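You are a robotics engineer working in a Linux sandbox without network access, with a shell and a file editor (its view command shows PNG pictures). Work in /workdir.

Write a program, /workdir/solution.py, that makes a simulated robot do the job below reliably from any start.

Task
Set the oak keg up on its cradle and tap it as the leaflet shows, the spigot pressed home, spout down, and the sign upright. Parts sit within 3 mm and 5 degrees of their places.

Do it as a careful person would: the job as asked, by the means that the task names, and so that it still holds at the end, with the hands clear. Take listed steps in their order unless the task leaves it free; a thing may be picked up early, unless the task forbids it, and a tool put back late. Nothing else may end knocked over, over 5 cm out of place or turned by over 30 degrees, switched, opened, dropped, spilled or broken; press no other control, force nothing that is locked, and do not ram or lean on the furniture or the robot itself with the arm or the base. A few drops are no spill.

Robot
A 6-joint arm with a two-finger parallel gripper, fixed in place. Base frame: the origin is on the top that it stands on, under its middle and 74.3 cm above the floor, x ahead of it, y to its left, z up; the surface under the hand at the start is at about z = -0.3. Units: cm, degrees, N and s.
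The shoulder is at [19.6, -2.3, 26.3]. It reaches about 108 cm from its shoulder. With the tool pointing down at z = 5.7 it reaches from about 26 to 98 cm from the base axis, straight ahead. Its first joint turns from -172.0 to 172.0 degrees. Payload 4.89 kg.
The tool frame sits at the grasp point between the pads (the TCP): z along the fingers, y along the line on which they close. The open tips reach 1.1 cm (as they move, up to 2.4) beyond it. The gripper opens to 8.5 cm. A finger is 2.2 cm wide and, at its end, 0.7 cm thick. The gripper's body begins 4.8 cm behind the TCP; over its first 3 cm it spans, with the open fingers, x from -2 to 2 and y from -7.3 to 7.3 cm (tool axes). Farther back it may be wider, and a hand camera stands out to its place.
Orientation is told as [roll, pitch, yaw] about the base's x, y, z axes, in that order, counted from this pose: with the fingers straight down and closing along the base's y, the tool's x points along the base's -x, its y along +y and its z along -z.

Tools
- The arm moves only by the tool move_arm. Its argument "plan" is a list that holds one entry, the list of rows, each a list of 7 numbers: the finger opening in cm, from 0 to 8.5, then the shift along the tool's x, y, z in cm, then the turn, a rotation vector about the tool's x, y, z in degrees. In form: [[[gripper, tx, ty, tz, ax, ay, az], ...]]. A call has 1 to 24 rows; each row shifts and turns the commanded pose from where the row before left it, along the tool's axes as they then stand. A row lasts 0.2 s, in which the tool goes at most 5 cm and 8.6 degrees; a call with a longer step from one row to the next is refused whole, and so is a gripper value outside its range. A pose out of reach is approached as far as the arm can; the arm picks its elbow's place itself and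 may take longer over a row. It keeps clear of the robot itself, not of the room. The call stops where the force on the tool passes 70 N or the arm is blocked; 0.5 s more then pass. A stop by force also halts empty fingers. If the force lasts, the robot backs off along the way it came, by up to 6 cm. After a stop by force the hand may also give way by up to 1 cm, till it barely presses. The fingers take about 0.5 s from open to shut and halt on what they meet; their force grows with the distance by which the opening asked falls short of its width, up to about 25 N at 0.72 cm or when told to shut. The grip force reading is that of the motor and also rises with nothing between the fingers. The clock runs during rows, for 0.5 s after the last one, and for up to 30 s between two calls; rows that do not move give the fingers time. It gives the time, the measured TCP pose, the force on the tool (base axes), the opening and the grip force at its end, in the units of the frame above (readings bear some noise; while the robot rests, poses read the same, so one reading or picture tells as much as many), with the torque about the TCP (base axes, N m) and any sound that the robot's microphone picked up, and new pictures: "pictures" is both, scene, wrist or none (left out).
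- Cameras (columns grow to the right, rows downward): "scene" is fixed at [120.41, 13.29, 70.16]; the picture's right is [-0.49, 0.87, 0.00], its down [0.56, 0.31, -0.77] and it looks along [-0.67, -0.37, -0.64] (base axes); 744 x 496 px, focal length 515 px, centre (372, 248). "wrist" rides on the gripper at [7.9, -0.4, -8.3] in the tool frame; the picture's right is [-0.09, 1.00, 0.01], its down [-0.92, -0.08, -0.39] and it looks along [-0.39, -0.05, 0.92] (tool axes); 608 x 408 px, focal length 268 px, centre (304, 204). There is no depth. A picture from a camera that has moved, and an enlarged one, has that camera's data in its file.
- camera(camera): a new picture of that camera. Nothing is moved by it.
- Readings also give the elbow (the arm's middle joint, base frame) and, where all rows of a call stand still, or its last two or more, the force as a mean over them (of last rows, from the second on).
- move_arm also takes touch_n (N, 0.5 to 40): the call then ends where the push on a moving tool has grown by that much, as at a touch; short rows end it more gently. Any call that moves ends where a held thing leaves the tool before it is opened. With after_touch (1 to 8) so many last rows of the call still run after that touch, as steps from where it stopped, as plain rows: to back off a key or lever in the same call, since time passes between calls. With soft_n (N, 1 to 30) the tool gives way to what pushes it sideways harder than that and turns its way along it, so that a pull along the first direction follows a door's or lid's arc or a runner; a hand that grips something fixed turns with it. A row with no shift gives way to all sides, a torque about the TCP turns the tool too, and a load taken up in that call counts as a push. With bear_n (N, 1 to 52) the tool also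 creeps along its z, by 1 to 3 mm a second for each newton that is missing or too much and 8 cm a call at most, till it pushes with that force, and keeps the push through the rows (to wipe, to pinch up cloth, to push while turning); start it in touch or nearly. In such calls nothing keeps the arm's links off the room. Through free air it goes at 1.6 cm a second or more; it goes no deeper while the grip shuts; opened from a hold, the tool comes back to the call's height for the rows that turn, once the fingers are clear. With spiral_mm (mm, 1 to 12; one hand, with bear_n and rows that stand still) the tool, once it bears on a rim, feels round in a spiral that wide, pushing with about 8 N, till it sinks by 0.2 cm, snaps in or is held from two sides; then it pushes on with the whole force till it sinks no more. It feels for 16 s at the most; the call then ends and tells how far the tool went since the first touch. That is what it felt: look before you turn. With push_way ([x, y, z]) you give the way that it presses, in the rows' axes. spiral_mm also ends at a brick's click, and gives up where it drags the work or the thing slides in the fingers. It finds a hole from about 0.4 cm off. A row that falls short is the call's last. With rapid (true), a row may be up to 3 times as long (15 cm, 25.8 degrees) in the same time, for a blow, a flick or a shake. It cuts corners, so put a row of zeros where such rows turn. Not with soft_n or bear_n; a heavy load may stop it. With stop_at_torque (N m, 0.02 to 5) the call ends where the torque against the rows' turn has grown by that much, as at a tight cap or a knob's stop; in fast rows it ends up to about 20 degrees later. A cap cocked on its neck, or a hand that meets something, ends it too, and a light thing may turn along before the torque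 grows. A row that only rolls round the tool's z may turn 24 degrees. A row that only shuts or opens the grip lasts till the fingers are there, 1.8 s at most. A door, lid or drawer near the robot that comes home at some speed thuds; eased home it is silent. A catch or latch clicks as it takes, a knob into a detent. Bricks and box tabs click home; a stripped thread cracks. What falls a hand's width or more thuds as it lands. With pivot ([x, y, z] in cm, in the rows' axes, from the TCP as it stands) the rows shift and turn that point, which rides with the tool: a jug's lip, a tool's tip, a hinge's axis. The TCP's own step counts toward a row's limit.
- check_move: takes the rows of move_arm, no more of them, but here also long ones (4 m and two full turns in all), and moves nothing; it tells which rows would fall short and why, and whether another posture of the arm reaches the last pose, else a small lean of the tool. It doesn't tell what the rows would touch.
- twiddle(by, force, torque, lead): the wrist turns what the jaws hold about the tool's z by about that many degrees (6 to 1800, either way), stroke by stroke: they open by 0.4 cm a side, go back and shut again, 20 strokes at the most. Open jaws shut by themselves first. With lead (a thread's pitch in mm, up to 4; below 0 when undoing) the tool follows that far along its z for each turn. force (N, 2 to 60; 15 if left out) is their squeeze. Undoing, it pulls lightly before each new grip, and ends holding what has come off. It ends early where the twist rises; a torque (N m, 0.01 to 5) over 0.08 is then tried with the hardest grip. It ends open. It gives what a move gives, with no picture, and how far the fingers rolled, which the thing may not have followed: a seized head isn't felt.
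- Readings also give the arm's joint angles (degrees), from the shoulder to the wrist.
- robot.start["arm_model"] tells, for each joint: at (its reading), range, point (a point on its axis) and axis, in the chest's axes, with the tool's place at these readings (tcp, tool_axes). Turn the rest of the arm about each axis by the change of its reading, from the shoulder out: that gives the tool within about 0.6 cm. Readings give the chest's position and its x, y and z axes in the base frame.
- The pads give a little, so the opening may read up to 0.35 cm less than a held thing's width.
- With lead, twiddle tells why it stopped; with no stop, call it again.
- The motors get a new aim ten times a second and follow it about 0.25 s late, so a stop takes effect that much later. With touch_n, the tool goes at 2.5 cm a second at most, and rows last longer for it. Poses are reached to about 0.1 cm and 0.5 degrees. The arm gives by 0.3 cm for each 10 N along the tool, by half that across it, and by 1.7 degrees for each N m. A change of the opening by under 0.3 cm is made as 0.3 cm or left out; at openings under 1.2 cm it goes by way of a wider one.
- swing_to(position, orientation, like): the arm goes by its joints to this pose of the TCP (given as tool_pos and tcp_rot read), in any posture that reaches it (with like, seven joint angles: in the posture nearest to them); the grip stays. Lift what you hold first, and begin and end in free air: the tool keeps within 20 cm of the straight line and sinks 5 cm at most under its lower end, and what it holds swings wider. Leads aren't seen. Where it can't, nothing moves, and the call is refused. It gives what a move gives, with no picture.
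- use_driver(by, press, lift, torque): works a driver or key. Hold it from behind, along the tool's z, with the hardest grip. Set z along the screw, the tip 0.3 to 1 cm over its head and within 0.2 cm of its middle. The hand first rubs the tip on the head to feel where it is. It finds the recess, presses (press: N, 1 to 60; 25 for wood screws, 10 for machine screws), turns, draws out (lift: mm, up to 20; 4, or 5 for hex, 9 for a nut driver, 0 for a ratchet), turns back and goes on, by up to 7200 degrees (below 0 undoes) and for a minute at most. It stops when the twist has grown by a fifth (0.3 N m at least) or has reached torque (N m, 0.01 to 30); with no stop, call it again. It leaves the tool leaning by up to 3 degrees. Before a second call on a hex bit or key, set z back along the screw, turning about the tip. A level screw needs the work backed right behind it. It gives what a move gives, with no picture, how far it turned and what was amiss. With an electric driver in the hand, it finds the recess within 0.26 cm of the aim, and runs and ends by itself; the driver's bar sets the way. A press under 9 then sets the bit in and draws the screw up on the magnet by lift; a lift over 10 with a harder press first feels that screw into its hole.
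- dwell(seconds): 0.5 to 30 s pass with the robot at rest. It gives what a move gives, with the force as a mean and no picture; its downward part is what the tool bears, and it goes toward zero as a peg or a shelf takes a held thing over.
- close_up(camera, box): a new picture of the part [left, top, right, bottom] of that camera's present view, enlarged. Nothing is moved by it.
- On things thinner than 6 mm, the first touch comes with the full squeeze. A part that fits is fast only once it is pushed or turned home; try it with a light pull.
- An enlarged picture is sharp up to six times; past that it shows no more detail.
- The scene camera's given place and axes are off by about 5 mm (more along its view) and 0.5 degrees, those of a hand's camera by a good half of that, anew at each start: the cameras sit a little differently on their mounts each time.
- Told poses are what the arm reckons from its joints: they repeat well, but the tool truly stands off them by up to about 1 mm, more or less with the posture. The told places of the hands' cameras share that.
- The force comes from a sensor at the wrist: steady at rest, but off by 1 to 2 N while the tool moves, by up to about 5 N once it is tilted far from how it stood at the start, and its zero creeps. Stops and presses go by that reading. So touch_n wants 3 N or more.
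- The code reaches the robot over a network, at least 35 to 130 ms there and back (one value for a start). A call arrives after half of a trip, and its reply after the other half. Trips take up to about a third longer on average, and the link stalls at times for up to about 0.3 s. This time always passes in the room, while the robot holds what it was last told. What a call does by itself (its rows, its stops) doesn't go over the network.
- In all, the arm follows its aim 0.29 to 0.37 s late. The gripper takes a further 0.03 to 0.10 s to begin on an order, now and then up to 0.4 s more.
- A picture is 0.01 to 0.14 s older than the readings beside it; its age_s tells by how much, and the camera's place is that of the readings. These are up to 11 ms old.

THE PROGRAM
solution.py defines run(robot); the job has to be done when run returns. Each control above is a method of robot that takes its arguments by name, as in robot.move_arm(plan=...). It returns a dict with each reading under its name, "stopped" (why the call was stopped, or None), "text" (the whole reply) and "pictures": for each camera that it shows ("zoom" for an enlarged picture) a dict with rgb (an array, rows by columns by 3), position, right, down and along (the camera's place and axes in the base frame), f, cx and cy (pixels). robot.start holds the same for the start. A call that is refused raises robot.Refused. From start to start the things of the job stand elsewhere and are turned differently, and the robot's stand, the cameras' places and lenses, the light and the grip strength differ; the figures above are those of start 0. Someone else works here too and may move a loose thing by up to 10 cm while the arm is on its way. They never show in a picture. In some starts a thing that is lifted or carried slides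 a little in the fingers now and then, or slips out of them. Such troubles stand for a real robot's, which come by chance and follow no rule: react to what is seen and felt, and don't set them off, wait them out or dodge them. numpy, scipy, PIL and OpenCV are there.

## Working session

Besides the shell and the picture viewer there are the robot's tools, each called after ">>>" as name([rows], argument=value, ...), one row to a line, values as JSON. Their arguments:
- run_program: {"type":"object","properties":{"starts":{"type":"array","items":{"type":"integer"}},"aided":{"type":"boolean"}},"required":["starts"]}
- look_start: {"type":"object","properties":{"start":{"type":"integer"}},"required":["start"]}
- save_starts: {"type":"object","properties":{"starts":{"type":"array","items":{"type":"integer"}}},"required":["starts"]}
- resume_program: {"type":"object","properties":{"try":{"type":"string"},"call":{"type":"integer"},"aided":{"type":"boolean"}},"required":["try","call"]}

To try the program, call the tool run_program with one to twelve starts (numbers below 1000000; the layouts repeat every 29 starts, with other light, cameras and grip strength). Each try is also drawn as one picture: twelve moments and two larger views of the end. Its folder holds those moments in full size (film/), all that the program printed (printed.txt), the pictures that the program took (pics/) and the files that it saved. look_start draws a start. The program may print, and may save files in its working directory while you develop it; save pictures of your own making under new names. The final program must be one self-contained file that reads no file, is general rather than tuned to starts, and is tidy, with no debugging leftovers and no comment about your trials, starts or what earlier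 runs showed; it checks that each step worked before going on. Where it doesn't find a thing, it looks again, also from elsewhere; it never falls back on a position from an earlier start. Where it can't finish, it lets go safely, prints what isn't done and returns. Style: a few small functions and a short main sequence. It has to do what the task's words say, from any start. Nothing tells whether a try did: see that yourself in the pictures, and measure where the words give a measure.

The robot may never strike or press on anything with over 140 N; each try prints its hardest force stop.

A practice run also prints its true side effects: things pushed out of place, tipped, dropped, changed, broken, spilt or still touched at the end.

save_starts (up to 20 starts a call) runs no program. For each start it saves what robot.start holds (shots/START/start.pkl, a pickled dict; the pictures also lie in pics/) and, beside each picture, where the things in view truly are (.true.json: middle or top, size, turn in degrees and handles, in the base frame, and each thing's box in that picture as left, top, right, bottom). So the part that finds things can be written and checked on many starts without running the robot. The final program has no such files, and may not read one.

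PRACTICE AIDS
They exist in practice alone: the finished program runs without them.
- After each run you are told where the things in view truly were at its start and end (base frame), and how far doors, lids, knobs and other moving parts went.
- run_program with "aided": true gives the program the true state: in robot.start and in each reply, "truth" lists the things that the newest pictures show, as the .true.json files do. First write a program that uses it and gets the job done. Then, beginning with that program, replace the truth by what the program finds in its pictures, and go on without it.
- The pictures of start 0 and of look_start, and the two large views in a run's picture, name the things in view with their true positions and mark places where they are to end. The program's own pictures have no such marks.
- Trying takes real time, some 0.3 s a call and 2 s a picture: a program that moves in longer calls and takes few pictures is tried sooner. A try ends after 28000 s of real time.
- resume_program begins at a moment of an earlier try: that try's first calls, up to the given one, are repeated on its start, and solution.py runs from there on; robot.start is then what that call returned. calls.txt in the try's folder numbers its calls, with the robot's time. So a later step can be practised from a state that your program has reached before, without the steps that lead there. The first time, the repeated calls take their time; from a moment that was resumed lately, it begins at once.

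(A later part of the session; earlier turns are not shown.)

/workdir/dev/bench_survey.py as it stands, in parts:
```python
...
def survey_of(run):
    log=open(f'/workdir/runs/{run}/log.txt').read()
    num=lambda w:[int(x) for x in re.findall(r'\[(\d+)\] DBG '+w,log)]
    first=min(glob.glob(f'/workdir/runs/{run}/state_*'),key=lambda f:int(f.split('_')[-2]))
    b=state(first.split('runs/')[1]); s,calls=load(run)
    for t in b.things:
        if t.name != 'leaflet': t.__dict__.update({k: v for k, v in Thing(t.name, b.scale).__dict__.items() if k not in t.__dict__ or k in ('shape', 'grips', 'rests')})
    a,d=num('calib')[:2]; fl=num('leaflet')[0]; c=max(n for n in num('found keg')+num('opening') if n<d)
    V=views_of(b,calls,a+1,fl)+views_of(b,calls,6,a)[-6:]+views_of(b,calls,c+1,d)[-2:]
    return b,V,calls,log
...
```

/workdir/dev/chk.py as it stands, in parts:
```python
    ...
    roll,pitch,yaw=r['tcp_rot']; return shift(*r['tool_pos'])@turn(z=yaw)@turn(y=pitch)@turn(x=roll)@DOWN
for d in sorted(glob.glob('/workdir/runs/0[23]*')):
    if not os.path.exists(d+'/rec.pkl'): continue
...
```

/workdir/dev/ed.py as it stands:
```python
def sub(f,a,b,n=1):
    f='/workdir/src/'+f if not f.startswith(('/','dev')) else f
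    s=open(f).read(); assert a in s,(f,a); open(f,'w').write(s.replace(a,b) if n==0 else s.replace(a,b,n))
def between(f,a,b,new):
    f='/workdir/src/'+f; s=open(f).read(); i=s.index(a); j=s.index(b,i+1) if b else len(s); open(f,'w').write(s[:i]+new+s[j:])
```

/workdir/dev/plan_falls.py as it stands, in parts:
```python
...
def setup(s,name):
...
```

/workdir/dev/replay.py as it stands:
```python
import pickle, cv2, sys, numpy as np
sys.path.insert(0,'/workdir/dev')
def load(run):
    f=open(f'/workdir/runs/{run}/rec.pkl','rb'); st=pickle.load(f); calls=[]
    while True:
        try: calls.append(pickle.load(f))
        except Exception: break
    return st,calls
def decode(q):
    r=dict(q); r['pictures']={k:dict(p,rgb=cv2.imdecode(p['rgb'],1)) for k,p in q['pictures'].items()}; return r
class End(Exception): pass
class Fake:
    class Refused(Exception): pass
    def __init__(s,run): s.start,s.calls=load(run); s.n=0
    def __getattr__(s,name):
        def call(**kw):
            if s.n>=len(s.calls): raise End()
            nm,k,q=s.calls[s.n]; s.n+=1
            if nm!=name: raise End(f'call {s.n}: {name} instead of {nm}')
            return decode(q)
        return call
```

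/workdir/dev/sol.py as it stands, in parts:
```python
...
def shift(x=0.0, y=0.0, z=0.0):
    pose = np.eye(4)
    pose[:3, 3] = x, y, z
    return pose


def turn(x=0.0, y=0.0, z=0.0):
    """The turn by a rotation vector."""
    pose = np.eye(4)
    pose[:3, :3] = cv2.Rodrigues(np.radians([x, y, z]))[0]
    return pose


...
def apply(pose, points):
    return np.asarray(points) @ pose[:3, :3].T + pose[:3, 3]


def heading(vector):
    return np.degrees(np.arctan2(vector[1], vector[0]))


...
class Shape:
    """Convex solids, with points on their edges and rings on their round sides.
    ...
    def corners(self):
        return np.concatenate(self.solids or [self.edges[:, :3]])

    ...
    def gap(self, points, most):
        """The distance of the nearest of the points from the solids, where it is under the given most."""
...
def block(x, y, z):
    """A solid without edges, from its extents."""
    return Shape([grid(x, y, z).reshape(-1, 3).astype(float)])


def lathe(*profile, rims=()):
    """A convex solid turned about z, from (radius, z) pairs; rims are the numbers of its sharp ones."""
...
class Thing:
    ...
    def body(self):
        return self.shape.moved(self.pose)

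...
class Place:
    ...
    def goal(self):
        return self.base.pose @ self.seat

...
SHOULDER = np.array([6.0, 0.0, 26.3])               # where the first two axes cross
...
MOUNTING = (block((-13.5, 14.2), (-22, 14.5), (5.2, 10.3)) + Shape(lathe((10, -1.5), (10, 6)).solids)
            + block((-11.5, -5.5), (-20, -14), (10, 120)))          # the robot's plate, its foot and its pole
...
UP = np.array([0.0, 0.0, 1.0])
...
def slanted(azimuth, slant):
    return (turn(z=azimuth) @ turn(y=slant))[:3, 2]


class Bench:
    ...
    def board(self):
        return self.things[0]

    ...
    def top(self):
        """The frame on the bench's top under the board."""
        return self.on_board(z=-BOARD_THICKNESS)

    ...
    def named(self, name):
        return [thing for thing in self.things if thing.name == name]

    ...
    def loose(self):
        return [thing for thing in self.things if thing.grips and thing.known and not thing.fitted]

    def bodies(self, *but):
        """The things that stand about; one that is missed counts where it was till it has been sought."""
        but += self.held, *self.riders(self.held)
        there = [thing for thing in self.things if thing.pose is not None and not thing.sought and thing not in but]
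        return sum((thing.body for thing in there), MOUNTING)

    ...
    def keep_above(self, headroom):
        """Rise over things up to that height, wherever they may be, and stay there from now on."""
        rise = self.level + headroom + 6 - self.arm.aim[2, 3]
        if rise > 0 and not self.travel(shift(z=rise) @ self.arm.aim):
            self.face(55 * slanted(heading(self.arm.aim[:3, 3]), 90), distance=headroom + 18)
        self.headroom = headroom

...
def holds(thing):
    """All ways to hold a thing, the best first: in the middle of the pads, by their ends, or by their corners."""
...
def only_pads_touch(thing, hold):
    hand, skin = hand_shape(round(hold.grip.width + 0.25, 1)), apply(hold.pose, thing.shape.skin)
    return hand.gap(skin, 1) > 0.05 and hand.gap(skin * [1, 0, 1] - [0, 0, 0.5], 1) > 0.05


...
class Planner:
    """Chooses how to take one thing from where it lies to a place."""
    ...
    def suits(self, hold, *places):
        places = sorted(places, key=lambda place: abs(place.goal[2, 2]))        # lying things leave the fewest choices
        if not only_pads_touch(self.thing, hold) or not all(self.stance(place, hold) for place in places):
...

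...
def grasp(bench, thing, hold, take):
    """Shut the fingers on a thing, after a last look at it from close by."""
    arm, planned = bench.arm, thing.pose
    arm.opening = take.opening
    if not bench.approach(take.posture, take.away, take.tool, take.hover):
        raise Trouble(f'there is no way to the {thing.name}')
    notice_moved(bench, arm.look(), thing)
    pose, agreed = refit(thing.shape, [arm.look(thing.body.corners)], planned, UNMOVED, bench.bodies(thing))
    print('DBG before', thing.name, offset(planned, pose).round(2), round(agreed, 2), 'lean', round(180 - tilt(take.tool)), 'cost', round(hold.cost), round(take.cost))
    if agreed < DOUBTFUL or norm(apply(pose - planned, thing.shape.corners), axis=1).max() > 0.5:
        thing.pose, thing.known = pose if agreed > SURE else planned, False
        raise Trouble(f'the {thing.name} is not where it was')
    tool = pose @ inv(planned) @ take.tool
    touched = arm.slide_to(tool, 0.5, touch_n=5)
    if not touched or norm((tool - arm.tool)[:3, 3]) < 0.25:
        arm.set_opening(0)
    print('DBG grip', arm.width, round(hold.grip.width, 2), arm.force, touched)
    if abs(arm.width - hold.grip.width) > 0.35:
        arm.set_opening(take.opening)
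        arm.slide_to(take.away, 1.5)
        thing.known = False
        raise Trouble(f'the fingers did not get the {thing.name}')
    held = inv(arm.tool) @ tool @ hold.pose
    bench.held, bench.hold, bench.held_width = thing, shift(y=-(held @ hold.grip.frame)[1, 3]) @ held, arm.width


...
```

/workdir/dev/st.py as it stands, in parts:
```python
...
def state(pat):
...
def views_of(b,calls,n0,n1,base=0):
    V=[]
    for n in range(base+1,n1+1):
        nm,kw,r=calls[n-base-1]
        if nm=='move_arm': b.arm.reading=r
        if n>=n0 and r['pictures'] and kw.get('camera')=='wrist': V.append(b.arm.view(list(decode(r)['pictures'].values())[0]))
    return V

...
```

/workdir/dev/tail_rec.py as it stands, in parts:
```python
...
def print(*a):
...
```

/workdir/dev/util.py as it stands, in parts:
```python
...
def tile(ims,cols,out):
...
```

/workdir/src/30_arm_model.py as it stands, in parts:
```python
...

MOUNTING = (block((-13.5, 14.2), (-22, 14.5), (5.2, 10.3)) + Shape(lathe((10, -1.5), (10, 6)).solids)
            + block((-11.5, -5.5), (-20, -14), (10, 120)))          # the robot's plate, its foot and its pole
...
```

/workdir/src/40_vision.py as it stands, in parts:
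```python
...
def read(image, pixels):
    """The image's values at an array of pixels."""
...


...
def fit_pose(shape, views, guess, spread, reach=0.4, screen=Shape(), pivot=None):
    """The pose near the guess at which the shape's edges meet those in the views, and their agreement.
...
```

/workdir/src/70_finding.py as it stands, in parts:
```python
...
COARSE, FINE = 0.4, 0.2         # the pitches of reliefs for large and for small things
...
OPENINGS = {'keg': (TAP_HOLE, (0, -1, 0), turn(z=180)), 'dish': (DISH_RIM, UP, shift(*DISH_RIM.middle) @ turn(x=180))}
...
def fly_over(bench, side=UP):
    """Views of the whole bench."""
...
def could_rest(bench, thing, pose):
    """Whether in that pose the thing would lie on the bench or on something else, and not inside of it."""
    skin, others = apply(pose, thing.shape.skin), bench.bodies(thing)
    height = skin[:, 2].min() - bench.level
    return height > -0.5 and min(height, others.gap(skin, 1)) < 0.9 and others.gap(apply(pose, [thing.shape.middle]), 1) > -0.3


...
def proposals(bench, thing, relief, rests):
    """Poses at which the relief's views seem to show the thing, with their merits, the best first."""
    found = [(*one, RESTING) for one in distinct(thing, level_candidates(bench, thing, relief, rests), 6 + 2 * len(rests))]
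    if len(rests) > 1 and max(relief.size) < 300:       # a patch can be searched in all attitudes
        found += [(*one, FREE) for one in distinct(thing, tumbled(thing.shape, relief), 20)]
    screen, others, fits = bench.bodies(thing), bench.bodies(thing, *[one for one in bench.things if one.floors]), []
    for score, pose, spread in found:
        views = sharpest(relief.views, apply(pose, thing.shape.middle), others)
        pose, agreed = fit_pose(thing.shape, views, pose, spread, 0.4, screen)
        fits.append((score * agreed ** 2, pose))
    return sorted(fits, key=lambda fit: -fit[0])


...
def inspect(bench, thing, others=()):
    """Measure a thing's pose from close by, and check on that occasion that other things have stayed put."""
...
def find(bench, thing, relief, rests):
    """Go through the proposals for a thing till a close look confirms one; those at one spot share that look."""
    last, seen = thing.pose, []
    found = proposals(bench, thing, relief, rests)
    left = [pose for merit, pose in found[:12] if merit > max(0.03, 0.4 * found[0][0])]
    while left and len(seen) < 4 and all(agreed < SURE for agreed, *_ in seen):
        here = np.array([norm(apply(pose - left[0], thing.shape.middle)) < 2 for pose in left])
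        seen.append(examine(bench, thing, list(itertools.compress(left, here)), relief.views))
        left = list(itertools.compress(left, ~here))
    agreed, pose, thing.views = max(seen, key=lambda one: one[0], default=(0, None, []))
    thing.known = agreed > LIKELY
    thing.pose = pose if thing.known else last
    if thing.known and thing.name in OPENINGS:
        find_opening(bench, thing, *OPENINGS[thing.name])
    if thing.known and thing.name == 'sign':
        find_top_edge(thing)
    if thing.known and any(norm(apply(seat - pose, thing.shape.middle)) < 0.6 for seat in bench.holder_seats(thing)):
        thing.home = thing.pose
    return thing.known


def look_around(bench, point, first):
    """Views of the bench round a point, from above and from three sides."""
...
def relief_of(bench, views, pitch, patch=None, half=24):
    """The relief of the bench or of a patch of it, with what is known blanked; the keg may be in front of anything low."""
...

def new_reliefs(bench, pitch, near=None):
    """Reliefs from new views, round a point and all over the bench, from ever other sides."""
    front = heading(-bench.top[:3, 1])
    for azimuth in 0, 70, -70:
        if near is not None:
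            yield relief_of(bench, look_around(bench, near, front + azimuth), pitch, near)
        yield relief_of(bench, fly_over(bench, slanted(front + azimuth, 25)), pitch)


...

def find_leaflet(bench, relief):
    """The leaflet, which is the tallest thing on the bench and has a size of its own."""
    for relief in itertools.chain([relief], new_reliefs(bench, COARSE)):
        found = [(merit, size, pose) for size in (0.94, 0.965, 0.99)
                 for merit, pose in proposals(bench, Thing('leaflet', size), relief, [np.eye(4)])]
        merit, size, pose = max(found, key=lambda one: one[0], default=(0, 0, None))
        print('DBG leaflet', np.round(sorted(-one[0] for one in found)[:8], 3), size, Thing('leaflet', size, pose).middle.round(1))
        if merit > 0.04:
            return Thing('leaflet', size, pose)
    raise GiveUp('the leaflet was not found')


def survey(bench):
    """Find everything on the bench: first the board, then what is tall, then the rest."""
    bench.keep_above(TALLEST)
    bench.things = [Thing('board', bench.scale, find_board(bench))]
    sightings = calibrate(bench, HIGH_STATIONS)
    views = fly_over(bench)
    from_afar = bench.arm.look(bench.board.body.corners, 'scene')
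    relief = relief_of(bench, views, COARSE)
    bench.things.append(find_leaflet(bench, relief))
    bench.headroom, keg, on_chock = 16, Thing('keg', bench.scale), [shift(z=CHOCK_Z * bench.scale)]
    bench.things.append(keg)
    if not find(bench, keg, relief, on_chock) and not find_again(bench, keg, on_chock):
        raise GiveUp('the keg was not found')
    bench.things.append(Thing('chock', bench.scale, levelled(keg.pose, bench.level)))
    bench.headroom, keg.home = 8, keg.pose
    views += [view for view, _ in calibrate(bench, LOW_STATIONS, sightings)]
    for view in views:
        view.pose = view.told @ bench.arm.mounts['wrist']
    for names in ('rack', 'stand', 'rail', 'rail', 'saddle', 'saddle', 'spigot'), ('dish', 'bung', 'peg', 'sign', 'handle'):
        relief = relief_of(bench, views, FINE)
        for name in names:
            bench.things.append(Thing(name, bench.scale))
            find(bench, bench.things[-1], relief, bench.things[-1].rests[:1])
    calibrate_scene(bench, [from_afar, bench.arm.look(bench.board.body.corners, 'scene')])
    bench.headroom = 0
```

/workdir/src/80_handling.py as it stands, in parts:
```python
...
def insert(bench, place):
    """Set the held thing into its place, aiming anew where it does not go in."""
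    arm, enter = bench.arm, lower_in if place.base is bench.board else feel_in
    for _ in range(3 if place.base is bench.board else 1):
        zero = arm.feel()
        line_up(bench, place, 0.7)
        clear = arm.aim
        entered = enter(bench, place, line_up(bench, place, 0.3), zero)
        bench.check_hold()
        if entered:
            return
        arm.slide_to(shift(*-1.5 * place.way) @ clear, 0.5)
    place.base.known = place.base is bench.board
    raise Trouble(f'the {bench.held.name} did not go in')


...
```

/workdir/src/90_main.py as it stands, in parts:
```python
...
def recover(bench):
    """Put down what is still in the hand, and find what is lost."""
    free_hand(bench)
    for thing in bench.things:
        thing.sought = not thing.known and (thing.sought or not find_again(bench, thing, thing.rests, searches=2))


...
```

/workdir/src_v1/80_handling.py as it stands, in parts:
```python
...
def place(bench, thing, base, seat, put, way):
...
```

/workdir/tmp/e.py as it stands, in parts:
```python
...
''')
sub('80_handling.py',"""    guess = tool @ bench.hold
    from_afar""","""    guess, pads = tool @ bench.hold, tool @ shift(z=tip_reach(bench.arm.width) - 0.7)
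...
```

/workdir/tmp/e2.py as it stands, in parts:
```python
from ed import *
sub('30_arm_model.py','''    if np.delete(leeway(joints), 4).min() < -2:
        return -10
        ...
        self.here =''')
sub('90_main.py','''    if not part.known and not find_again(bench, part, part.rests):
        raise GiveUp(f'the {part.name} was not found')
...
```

View /workdir/tmp/a.png

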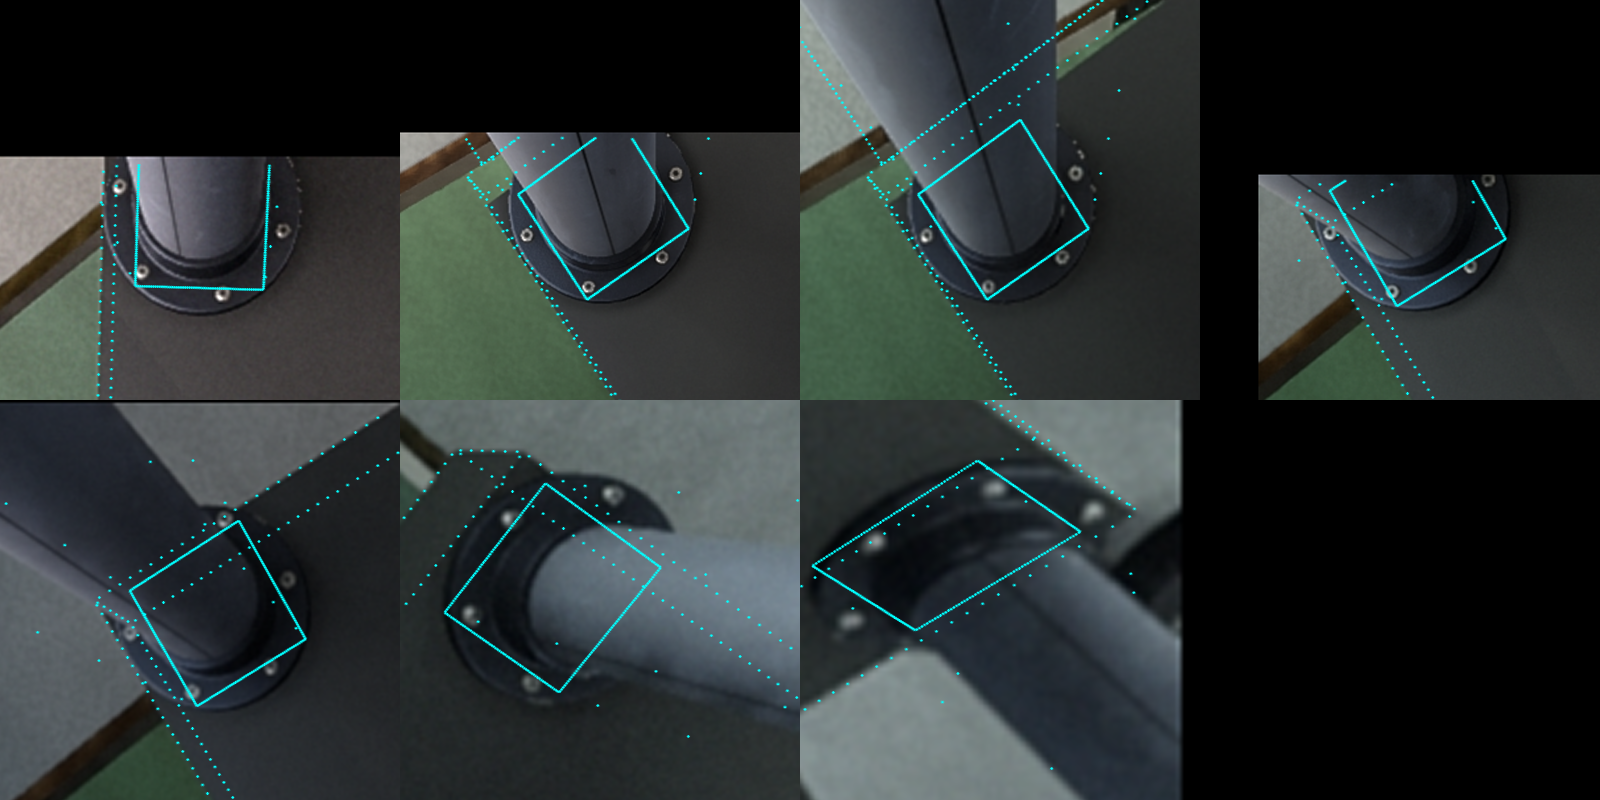

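```bash
cd /workdir && cp -r src src_v5 && cat dev/ed.py && cat > tmp/e1.py <<'E'
from ed import *
sub('30_arm_model.py',"block((-13.5, 14.2), (-22, 14.5), (5.2, 10.3)) + Shape(lathe((10, -1.5), (10, 6)).solids)","block((-13.2, 15.3), (-21.8, 13.2), (6.5, 10.3)) + Shape(lathe((10, -1.5), (10, 7)).solids)")
sub('70_finding.py','''    """Whether in that pose the thing would lie on the bench or on something else, and not inside of it."""
    skin, others = apply(pose, thing.shape.skin), bench.bodies(thing)
    height = skin[:, 2].min() - bench.level
    return height > -0.5 and min(height, others.gap(skin, 1)) < 0.9 and others.gap(apply(pose, [thing.shape.middle]), 1) > -0.3
''','''    """Whether in that pose the thing would lie on the bench or on something else, and neither inside of the other."""
    skin, others = apply(pose, thing.shape.skin), bench.bodies(thing)
    height = skin[:, 2].min() - bench.level
    depths = [thing.shape.gap(apply(inv(pose) @ other.pose, other.shape.skin), 1)
              for other in bench.loose() if other is not thing and other.name not in OPENINGS]
    depths.append(bench.bodies(thing, *bench.named('dish')).gap(apply(pose, [thing.shape.middle]), 1))
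    return height > -0.5 and min(height, others.gap(skin, 1)) < 0.9 and min(depths) > -0.35
''')
sub('70_finding.py','''        pose, agreed = fit_pose(thing.shape, views, pose, spread, 0.4, screen)
        fits.append((score * agreed ** 2, pose))
''','''        fitted, agreed = fit_pose(thing.shape, views, pose, spread, 0.4, screen)
        fits += [(score * agreed ** 2, one) for one in (fitted, pose)]
''')
sub('70_finding.py',"found[:12] if merit","found[:24] if merit")
sub('70_finding.py',"""('rack', 'stand', 'rail', 'rail', 'saddle', 'saddle', 'spigot'), ('dish', 'bung', 'peg', 'sign', 'handle')""","""('rack', 'rail', 'rail', 'saddle', 'saddle', 'stand', 'spigot', 'sign'), ('dish', 'bung', 'peg', 'handle')""")
between('70_finding.py','def new_reliefs(','def find_leaflet(','''def new_reliefs(bench, pitch, spots=(), rounds=3):
    """Reliefs from new views, round the spots and all over the bench, in each round from other sides."""
    front = heading(-bench.top[:3, 1])
    for azimuth in (0, 70, -70)[:rounds]:
        for spot in spots:
            yield relief_of(bench, look_around(bench, spot, front + azimuth), pitch, spot)
        yield relief_of(bench, fly_over(bench, slanted(front + azimuth, 25)), pitch)


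def find_again(bench, thing, rests, rounds=3):
    """Search for a thing where it was last or else on the fixtures, and all over the bench; tell whether it was found."""
    headroom, seen = bench.headroom, thing.pose is not None
    spots = [thing.middle] if seen else [one.middle for one in bench.things if one.floors and one.known and thing.grips]

    def still_there():
        return seen and inspect(bench, thing)

    try:
        bench.keep_above(max(headroom, np.ptp(thing.shape.corners[:, 2]) + 4))
        reliefs = new_reliefs(bench, COARSE if thing.name == 'keg' else FINE, spots, rounds)
        return still_there() or any(find(bench, thing, relief, rests) or still_there() for relief in reliefs)
    finally:
        bench.headroom = headroom


''')
sub('90_main.py',"searches=2","rounds=1")
sub('80_handling.py',"""    place.base.known = place.base is bench.board
""","""    for doubted in bench.loose() if place.base is bench.board else [place.base]:
        doubted.known = False
""")
E
./P tmp/e1.py && ./build.sh && grep -n "def new_reliefs" -A3 src/70_finding.py | head; grep -c "def find_leaflet" src/70_finding.py; W=200 ./L 035_start11 | tail -32; W=200 ./L 035_start17 | tail -28
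```

```text
def sub(f,a,b,n=1):
    f='/workdir/src/'+f if not f.startswith(('/','dev')) else f
    s=open(f).read(); assert a in s,(f,a); open(f,'w').write(s.replace(a,b) if n==0 else s.replace(a,b,n))
def between(f,a,b,new):
    f='/workdir/src/'+f; s=open(f).read(); i=s.index(a); j=s.index(b,i+1) if b else len(s); open(f,'w').write(s[:i]+new+s[j:])
302:def new_reliefs(bench, pitch, spots=(), rounds=3):
303-    """Reliefs from new views, round the spots and all over the bench, in each round from other sides."""
304-    front = heading(-bench.top[:3, 1])
305-    for azimuth in (0, 70, -70)[:rounds]:
1
[648] step [0.16 -0.04 -0.26] [-5.1 0.7 34.5] 
[656] register [0.05 -0.01 -0. 0. 0. -0.03] 0.6
[661] register [-0.02 0. -0. 0. 0. 0.] 0.37
[661] also keg [0.06 0.02 -0.06 -0.07 -0.22 -0.06] 0.81
[661] seen bung [-0.1 -0.02 0.16 -0.48 0.09 0.13] 0.93
[661] inspected bung [0.03 -0.06 -0.02 0.01 0.19 -0.]
[661] ==== peg [47.1 47.1 0.25]
[665] neighbour sign 0.74
[666] before peg [0.09 0.06 -0.01 0.28 -0.57 0.03] 0.9 lean 20 cost 45 3
[668] grip 1.36 1.37 [-0.39 -0.7 0.2] None
[674] hold [0.03 0. 0.03 -0.76 -0.26 -0.05] 0.84 0.77 0.86
[678] SOUND heard: thud
[678] the peg has slipped out
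[682] register [0.02 -0.03 0. 0. 0. -0.03] 0.6
[686] register [-0.02 -0. -0. 0. 0. -0.01] 0.37
[686] seen peg [0. -0.08 -0.73 -3.1 5.09 -0.05] 0.26
[710] found peg [3] 0.87 [42.31 -47.73 0.67] 88.3
[710] ==== peg [23.82 25.62 88.24]
[710] no grip takes the peg to its place
[712] final keg [0.12 0.19 0.42] True
[712] final rail [0.09 0.13 0.42] True
[712] final rail [0.12 0.16 0.46] True
[712] final saddle [0.13 0.14 0.29] True
[712] final saddle [0.13 0.14 0.14] True
[712] final spigot [0.13 0.15 0.7] True
[712] final dish [0.13 0.13 0.08] True
[712] final bung [0.07 0.08 0.19] True
[712] final peg [23.82 25.62 88.24] True
[712] final sign [38.5 38.56 1.93] True
[712] final handle [0.21 0.21 0.2] True
[712] Not fitted: peg, sign
[712] real 1091 s, robot 888 s, cpu 140
[477] hold [-0.06 0.05 0.22 1.82 -0.76 22.54] 0.35 0.8 0.88
[480] SOUND heard: thud
[481] the handle has slipped out
[485] register [-0.03 -0.01 0.05 0. 0. -0.01] 0.75
[489] register [0.01 0.01 -0. 0. 0. 0.01] 0.41
[489] seen handle [0.09 -0.08 -0.8 0.08 0.21 -1.68] 0.16
[512] found handle [4] 0.87 [13.52 -62.43 0.58] 97.0
[512] ==== handle [15.07 16.47 99.13]
[516] neighbour handle 0.73
[517] before bung [-0.16 0.01 -0. -0. -0. -0.] 0.02 lean 0 cost 15 4
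[517] the bung is not where it was
[526] seen bung [-0.06 -0.06 0.22 -0.04 -0.13 -0.] 0.01
[549] found bung [5] 0.93 [11.09 -42.22 1.02] 0.3
[549] ==== handle [15.07 16.47 99.13]
[549] no grip takes the handle to its place
[551] final keg [0.04 0.1 0.45] True
[551] final rail [0.04 0.07 0.32] True
[551] final rail [0.08 0.1 0.18] True
[551] final saddle [0.18 0.19 0.16] True
[551] final saddle [0.14 0.15 0.33] True
[551] final spigot [0.15 0.16 0.24] True
[551] final dish [0.13 0.13 0.14] True
[551] final bung [26.44 26.45 0.26] True
[551] final peg [33.36 33.36 0.42] True
[551] final sign [38.52 38.52 0.22] True
[551] final handle [15.07 16.47 99.13] True
[551] Not fitted: handle, bung, peg, sign
[551] real 833 s, robot 637 s, cpu 132
```

```bash
cd /workdir && cat > dev/plot.py <<'E'
from st import *
def plan_view(b,centre=None,half=30,size=600,extra=()):
    im=np.full((size,size,3),40,np.uint8); c=b.top[:3,3] if centre is None else centre
    f=lambda P:((np.array(P)[:,:2]-c[:2])*[1,-1]/half/2*size+size/2).astype(np.int32)
    for s in MOUNTING.solids: cv2.polylines(im,[cv2.convexHull(f(s))],True,(120,120,120))
    for t in b.things:
        if t.pose is None: continue
        for s in t.body.solids: cv2.polylines(im,[cv2.convexHull(f(s))],True,(255,200,80) if t.grips and not t.fitted else (150,200,255))
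    for e in extra:
        for s in e.solids: cv2.polylines(im,[cv2.convexHull(f(s))],True,(255,0,255))
    cv2.line(im,tuple(f([c])[0].tolist()),tuple(f([SHOULDER])[0].tolist()),(0,120,0))
    return im
E
cat > tmp/q7.py <<'E'
from plot import *
from util import tile
ims=[]
for f,nm in(('035_start11/state_710_peg.pkl','peg'),('035_start17/state_549_handle.pkl','handle')):
    b=state(f); t=b.named(nm)[0]; P=Planner(b,t)
    ok=[h for h in holds(t) if P.suits(h,P.here)]
    print(len(ok),len(holds(t)), apply(inv(b.top),t.middle), (inv(b.top)@t.pose)[:3,2])
    ims.append(plan_view(b,t.middle,25))
tile(ims,2,'/workdir/tmp/a.png')
E
./P tmp/q7.py
```

```text
0 252 [-3.249 12.739  0.624] [0.971 0.237 0.03 ]
0 504 [ 12.118 -14.444   0.77 ] [-0.426 -0.897 -0.121]
```

View /workdir/tmp/a.png

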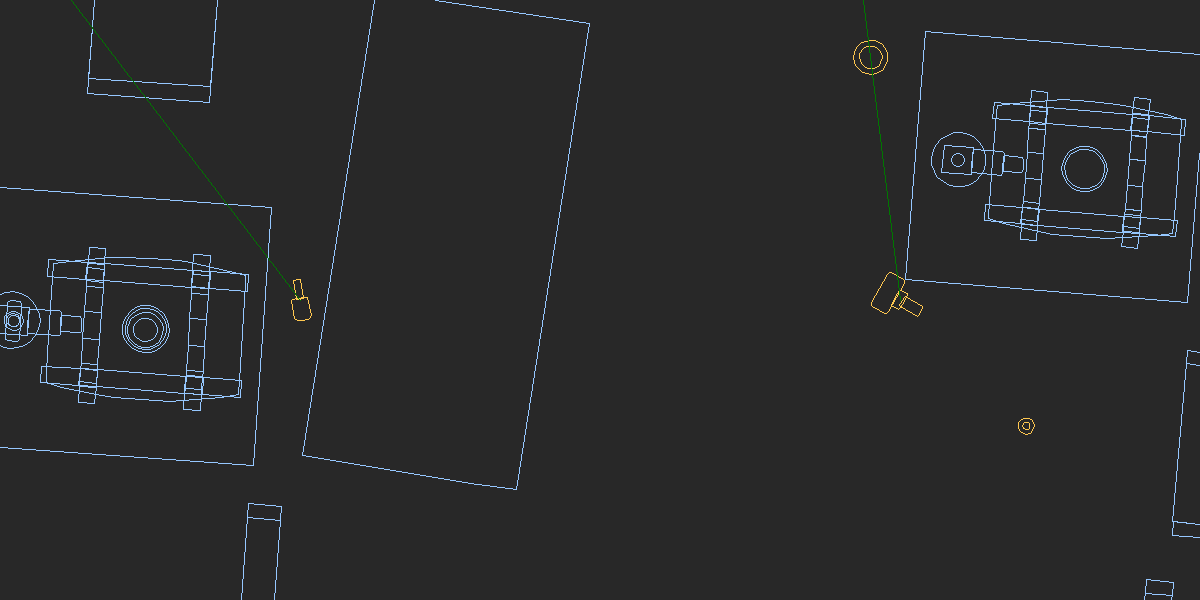

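```bash
cd /workdir && cat dev/plan_falls.py dev/p_slips.py; ls runs/035_start12 runs/030_start14 | grep state
```

```text
# plan_falls.py name starts... : can a fallen part be brought to its place?
from plan_all import *
import plan_all
def setup(s,name):
    b=from_truth(s)
    for nm,base,seat,entry,*how in STEPS:
        place=Place(b.named(base)[0],scaled(seat,b.scale),entry*b.scale,*how)
        L=[o for o in b.named(nm) if not o.fitted]
        if not L: b.things.append(Thing(nm,b.scale,place.goal)); L=b.things[-1:]
        th=L[0]; th.place=place; th.home=th.pose if KINDS[nm].holder else None; th.was=th.pose
        if nm==name and len(L)==1: return b,th
        th.pose=place.goal; th.fitted=True
def rest_no(th,pose): return int(np.argmin([norm(r[2,:3]-pose[2,:3]) if th.repeat else abs(r[2,2]-pose[2,2]) for r in th.rests]))
if __name__=='__main__':
  for name in sys.argv[1].split(','):
    for k in range(len(Thing(name,1).rests)):
        out=[]; t=time.time()
        if k==0 and not KINDS[name].stands: continue
        for s in map(int,sys.argv[2:]):
            b,th=setup(s,name); rng=np.random.default_rng(s+100*k)
            while True:
                p=th.was[:3,3]+rng.random()*(th.place.goal[:3,3]-th.was[:3,3])+rng.normal(size=3)*5
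                th.pose=shift(*p[:2],b.top[2,3])@turn(z=rng.random()*360)@th.rests[k]
                if b.bodies(th).gap(apply(th.pose,th.shape.skin),2)>0.5 and abs((inv(b.top)@th.pose)[1,3])<25: break
            path=''
            for i in range(6):
                plan=Planner(b,th).next_move([th.place])
                if not plan: path+='NONE'; break
                hold,take,place=plan
                if place is th.place: path+=f'G({hold.cost:.0f})'; break
                th.pose=place.goal; path+=f'{rest_no(th,th.pose)}({hold.cost:.0f})'
            out.append(path); holds.cache_clear(); only_pads_touch.cache_clear()
        print(name,k,' '.join(out),f'{time.time()-t:.0f}s',flush=True)
# practice: let chosen parts fall once, somewhere along their carry
_follow, _carry, _assemble = Arm.follow, carry, assemble
_S = {'parts': []}
def assemble(bench, parts):
    if 'rng' not in _S:
        _S['rng'] = rng = np.random.default_rng(int(abs(bench.board.pose[0, 3])) + _cfg.get('seed', 0))
        pool = [p for p in parts if not p.fitted and p.name in _cfg.get('names', p.name)]
        _S['parts'] = [pool[i] for i in rng.permutation(len(pool))[:_cfg.get('slips', 3)]]
    _assemble(bench, parts)
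def carry(bench, place):
    if bench.held in _S['parts']:
        _S['parts'].remove(bench.held); _S['now'] = _S['rng'].uniform(0.15, 0.9)
    try: return _carry(bench, place)
    finally: _S.pop('now', 0)
def _f(arm, poses, **o):
    if 'now' not in _S: return _follow(arm, poses, **o)
    k = int(_S.pop('now') * len(poses)); r = _follow(arm, poses[:k], **o)
    if r: return r
    arm.opening = min(arm.width + 1.2, 8.5); _follow(arm, poses[k:k + 1] * 3); arm.set_opening(0)
    return 'left'
Arm.follow = _f
state_166_rail.pkl
state_196_rail.pkl
state_227_saddle.pkl
state_272_saddle.pkl
state_304_saddle.pkl
state_336_dish.pkl
state_369_keg.pkl
state_399_spigot.pkl
state_449_spigot.pkl
state_477_spigot.pkl
state_506_spigot.pkl
state_552_handle.pkl
state_599_bung.pkl
state_645_peg.pkl
state_698_sign.pkl
state_739_sign.pkl
state_768_sign.pkl
state_795_sign.pkl
state_824_sign.pkl
state_840_sign.pkl
state_874_sign.pkl
state_171_rail.pkl
state_205_rail.pkl
state_241_saddle.pkl
state_244_saddle.pkl
state_248_saddle.pkl
state_281_saddle.pkl
state_329_saddle.pkl
state_362_dish.pkl
state_382_dish.pkl
state_414_keg.pkl
state_447_spigot.pkl
state_492_handle.pkl
state_542_bung.pkl
state_647_bung.pkl
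state_694_peg.pkl
state_752_sign.pkl
```

```bash
cd /workdir && cat dev/plan_all.py | head -40; cat > dev/nogrip.py <<'E'
# nogrip.py names starts n : the share of fallen poses that no hold takes
from plan_falls import *
from plot import plan_view
from util import tile
def fallen(b,th,rng):
    while True:
        k=rng.choice(np.arange(1,len(th.rests)),p=np.r_[3,np.ones(len(th.rests)-2)]/(len(th.rests)+1))
        p=th.was[:3,3]+rng.random()*(th.place.goal[:3,3]-th.was[:3,3])+rng.normal(size=3)*5
        pose=shift(*p[:2],b.level)@turn(z=rng.random()*360)@th.rests[k]; d=slanted(rng.random()*360,90)*0.1; O=b.bodies(th)
        for i in range(150):
            q=shift(*d*i)@pose
            if b.board.body.gap(apply(q,[th.shape.middle])*[1,1,0]+b.board.middle*UP,1)<0: q=shift(z=1.6*b.scale+0.02)@q
            if O.gap(apply(q,th.shape.skin),2)>0.01:
                if abs((inv(b.top)@q)[1,3])<25: return q,k
                break
if __name__=='__main__':
  ims=[]
  for name in sys.argv[1].split(','):
    bad=[];n=0;t=time.time()
    for s in eval(sys.argv[2]):
        b,th=setup(s,name); rng=np.random.default_rng(s)
        for i in range(int(sys.argv[3])):
            th.pose,k=fallen(b,th,rng); P=Planner(b,th); n+=1
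            if not any(P.suits(h,P.here) for h in holds(th)) and not ('shove_plan' in globals() and shove_plan(b,th)):
                bad.append(f'{s}.{i}r{k}'); im=plan_view(b,th.middle,12,250,[th.body]); cv2.putText(im,f'{name} {bad[-1]}',(3,14),0,.5,(255,255,255)); ims.append(im)
        holds.cache_clear(); only_pads_touch.cache_clear()
    print(name,len(bad),'of',n,*bad,f'{time.time()-t:.0f}s',flush=True)
  if ims: tile(ims[:35],7,'/workdir/tmp/'+(sys.argv[4:] or ['a'])[0]+'.png')
E
(./P dev/nogrip.py peg,handle,bung,dish "range(1,20,2)" 5 a > tmp/o1.txt 2>&1 & ./P dev/nogrip.py sign,spigot,saddle,rail "range(1,20,2)" 5 b > tmp/o2.txt 2>&1; wait); cat tmp/o1.txt tmp/o2.txt
```

```text
import sol, util, sys, time
from sol import *
NM={'cradle rail':'rail','cradle saddle':'saddle','small oak keg':'keg','spigot handle':'handle','wooden bung':'bung','vent peg':'peg','copper drip dish':'dish','chalk sign':'sign','wooden spigot':'spigot'}
def from_truth(s):
    T=util.truth(s); S=[t for t in T if 'wooden spigot' in t['name']][0]; R=[t for t in T if 'rail' in t['name']][0]; sc=R['size'][0]/17.02; z=R['foot_top_z'][0]
    b=Bench.__new__(Bench); b.scale=sc; b.held=None; b.headroom=0; b.barred=[]
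    sp=shift(*S['centre'][:2],z+4*sc)@turn(z=S['yaw'])@shift(y=-2.25*sc)
    rack=sp@shift(5.5*sc,0,-4*sc); B=rack@shift(-22,-11.1,1.6*sc)
    b.things=[Thing('board',sc,B),Thing('rack',sc,rack),Thing('stand',sc,B@shift(38.6,9.05,-1.6*sc)),Thing('chock',sc,B@shift(-25,-1,-1.6*sc)),Thing('spigot',sc,sp),Thing('keg',sc,B@shift(-25,-1,5.05*sc))]
    for t in T:
        n=NM.get(t['name'])
        if 'leaf' in t['name']: b.things.append(Thing('leaflet',t['size'][0]/41.8,shift(*t['centre'][:2],z)@turn(z=t['yaw'])@shift(y=-t['size'][1]/2)))
        elif n not in('keg','spigot'): b.things.append(Thing(n,sc,shift(*t['centre'][:2],t['foot_top_z'][0])@turn(z=t['yaw'])))
    return b
if __name__=='__main__':
  for s in map(int,sys.argv[1:]):
    b=from_truth(s); out=[]
    for name,base,seat,entry,*how in STEPS:
        place=Place(b.named(base)[0],scaled(seat,b.scale),entry*b.scale,*how)
        L=[o for o in b.named(name) if not o.fitted]
        if not L: b.things.append(Thing(name,b.scale,place.goal)); b.things[-1].place=place; b.things[-1].fitted=True; continue
        th=L[0]; t=time.time(); P=Planner(b,th); h=P.shared_hold(P.here,place)
        out.append(f"{name}:"+(f"{h.cost:.0f}/{P.stance(P.here,h).cost:.0f}/{P.stance(place,h).cost:.0f}" +('F' if min(P.stance(place,h).posture,P.stance(P.here,h).posture)<0 else '')+('T' if norm(offset(th.likeness(th.pose,P.stance(P.here,h).tool@h.pose),P.stance(P.here,h).tool@h.pose)[3:])>5 and th.repeat else '')+(f'L{180-tilt(P.stance(P.here,h).tool):.0f}' if h.cost>30 else '') if h else 'NONE')+(f'({time.time()-t:.0f}s)' if time.time()-t>4 else ''))
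        th.pose=place.goal; th.place=place; th.fitted=True
    print(s,' '.join(out),flush=True)
peg 20 of 50 1.1r1 1.2r1 3.2r2 3.4r1 5.1r1 5.2r3 5.3r1 9.1r3 11.0r1 13.0r3 13.1r1 13.3r1 15.1r1 15.2r1 15.4r1 17.1r2 19.0r1 19.1r1 19.3r1 19.4r1 69s
handle 16 of 50 1.0r2 1.1r1 1.2r1 3.3r1 5.1r1 5.2r5 7.3r1 7.4r3 9.1r5 9.4r5 13.0r5 13.3r2 13.4r1 15.0r3 19.0r1 19.3r1 10s
bung 11 of 50 3.2r2 5.0r3 5.3r1 7.1r3 7.3r1 11.2r1 13.1r1 15.3r3 15.4r1 17.1r2 19.3r1 49s
dish 7 of 50 1.2r1 5.1r1 5.2r2 13.4r1 15.0r1 15.1r1 19.1r1 59s
sign 0 of 50 12s
spigot 17 of 50 1.0r2 1.1r1 3.2r4 5.1r4 7.3r1 9.0r4 9.2r4 9.3r3 11.3r4 11.4r1 13.1r1 13.3r2 13.4r1 15.2r1 17.2r1 17.3r1 19.2r1 14s
saddle 2 of 50 1.2r1 17.4r1 9s
rail 1 of 50 17.3r1 6s
```

View /workdir/tmp/a.png

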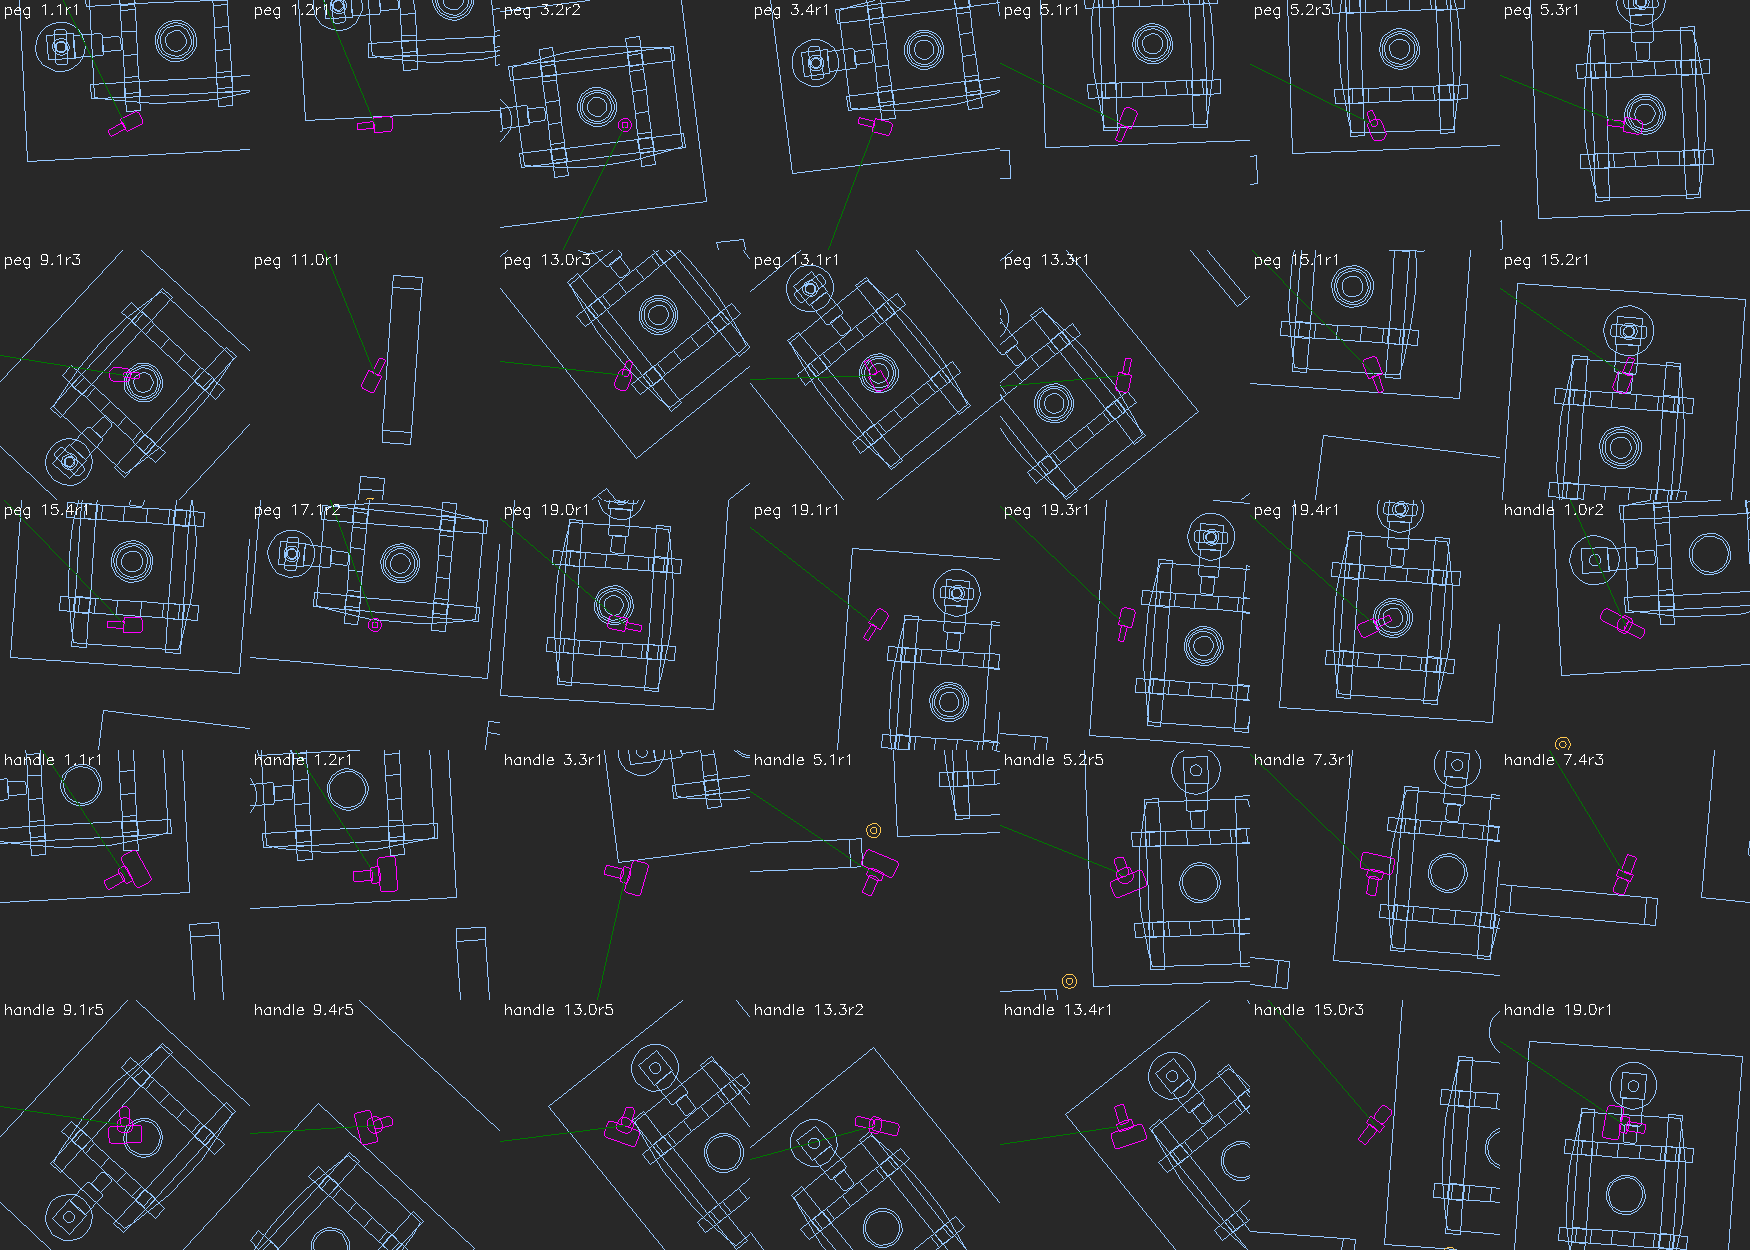

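```bash
cd /workdir && cat > tmp/q8.py <<'E'
from st import *
import re,os
for d in sorted(glob.glob('/workdir/runs/0[23]*')):
    run=d.split('/')[-1]
    if not os.path.exists(d+'/log.txt') or run[:3] in('023','024','025','026','027','028','031'): continue
    log=open(d+'/log.txt').read()
    ev=re.findall(r'\[(\d+)\] the (\w+) has slipped out',log)
    if not ev: print(run,'-',log.count('DBG grip')); continue
    s,calls=load(run); out=[]
    for n,nm in ev:
        n=int(n); g=max(int(x) for x in re.findall(r'\[(\d+)\] DBG grip',log) if int(x)<=n)
        if n>len(calls): continue
        forced=any(c[0]=='move_arm' and c[1]['plan'][0][0][0]>0 for c in calls[g:n])
        if forced: continue
        k=next(k for k in range(g,n) if calls[k][0]=='move_arm' and (calls[k][2]['stopped'] or calls[k][2]['width']<calls[g-1][2]['width']-.45))
        r0,r=calls[g-1][2],calls[k][2]
        out.append(f"{nm} dt{r['time_s']-r0['time_s']:.0f} d{norm(np.subtract(r['tool_pos'],r0['tool_pos'])[:2]):.0f} up{r['tool_pos'][2]-r0['tool_pos'][2]:.0f}")
    print(run,log.count('DBG grip'),out)
E
./P tmp/q8.py
```

```text
020_start0 13 ['saddle dt7 d20 up13']
020_start10 6 ['dish dt6 d8 up9']
020_start8 - 18
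021_start1 - 11
021_start10 16 ['rail dt5 d25 up9', 'dish dt6 d9 up8']
021_start2 - 12
021_start8 - 7
022_start3 - 10
022_start4 12 ['handle dt2 d0 up3', 'rail dt13 d30 up4']
022_start5 7 ['keg dt12 d52 up15', 'keg dt10 d8 up74']
022_start6 11 ['handle dt2 d0 up3', 'handle dt1 d0 up3', 'handle dt2 d0 up3']
022_start8 - 12
022_start9 12 ['bung dt8 d36 up21']
029_start11 - 10
029_start12 - 10
029_start13 - 9
029_start14 - 0
029_start15 - 7
029_start16 - 7
029_start17 - 10
030_start10 10 ['rail dt5 d18 up9']
030_start14 21 []
030_start18 9 []
030_start19 6 []
030_start3 14 []
030_start7 7 []
034_start11 15 ['rail dt4 d1 up8']
034_start12 - 15
034_start13 14 ['keg dt17 d32 up19']
034_start15 - 18
034_start16 - 13
034_start17 - 13
035_start11 12 ['rail dt11 d25 up3', 'dish dt4 d0 up20']
035_start12 14 ['dish dt5 d7 up13']
035_start15 15 []
035_start17 9 []
035_start4 14 ['rail dt2 d0 up3']
035_start5 5 []
035_start6 18 []
```

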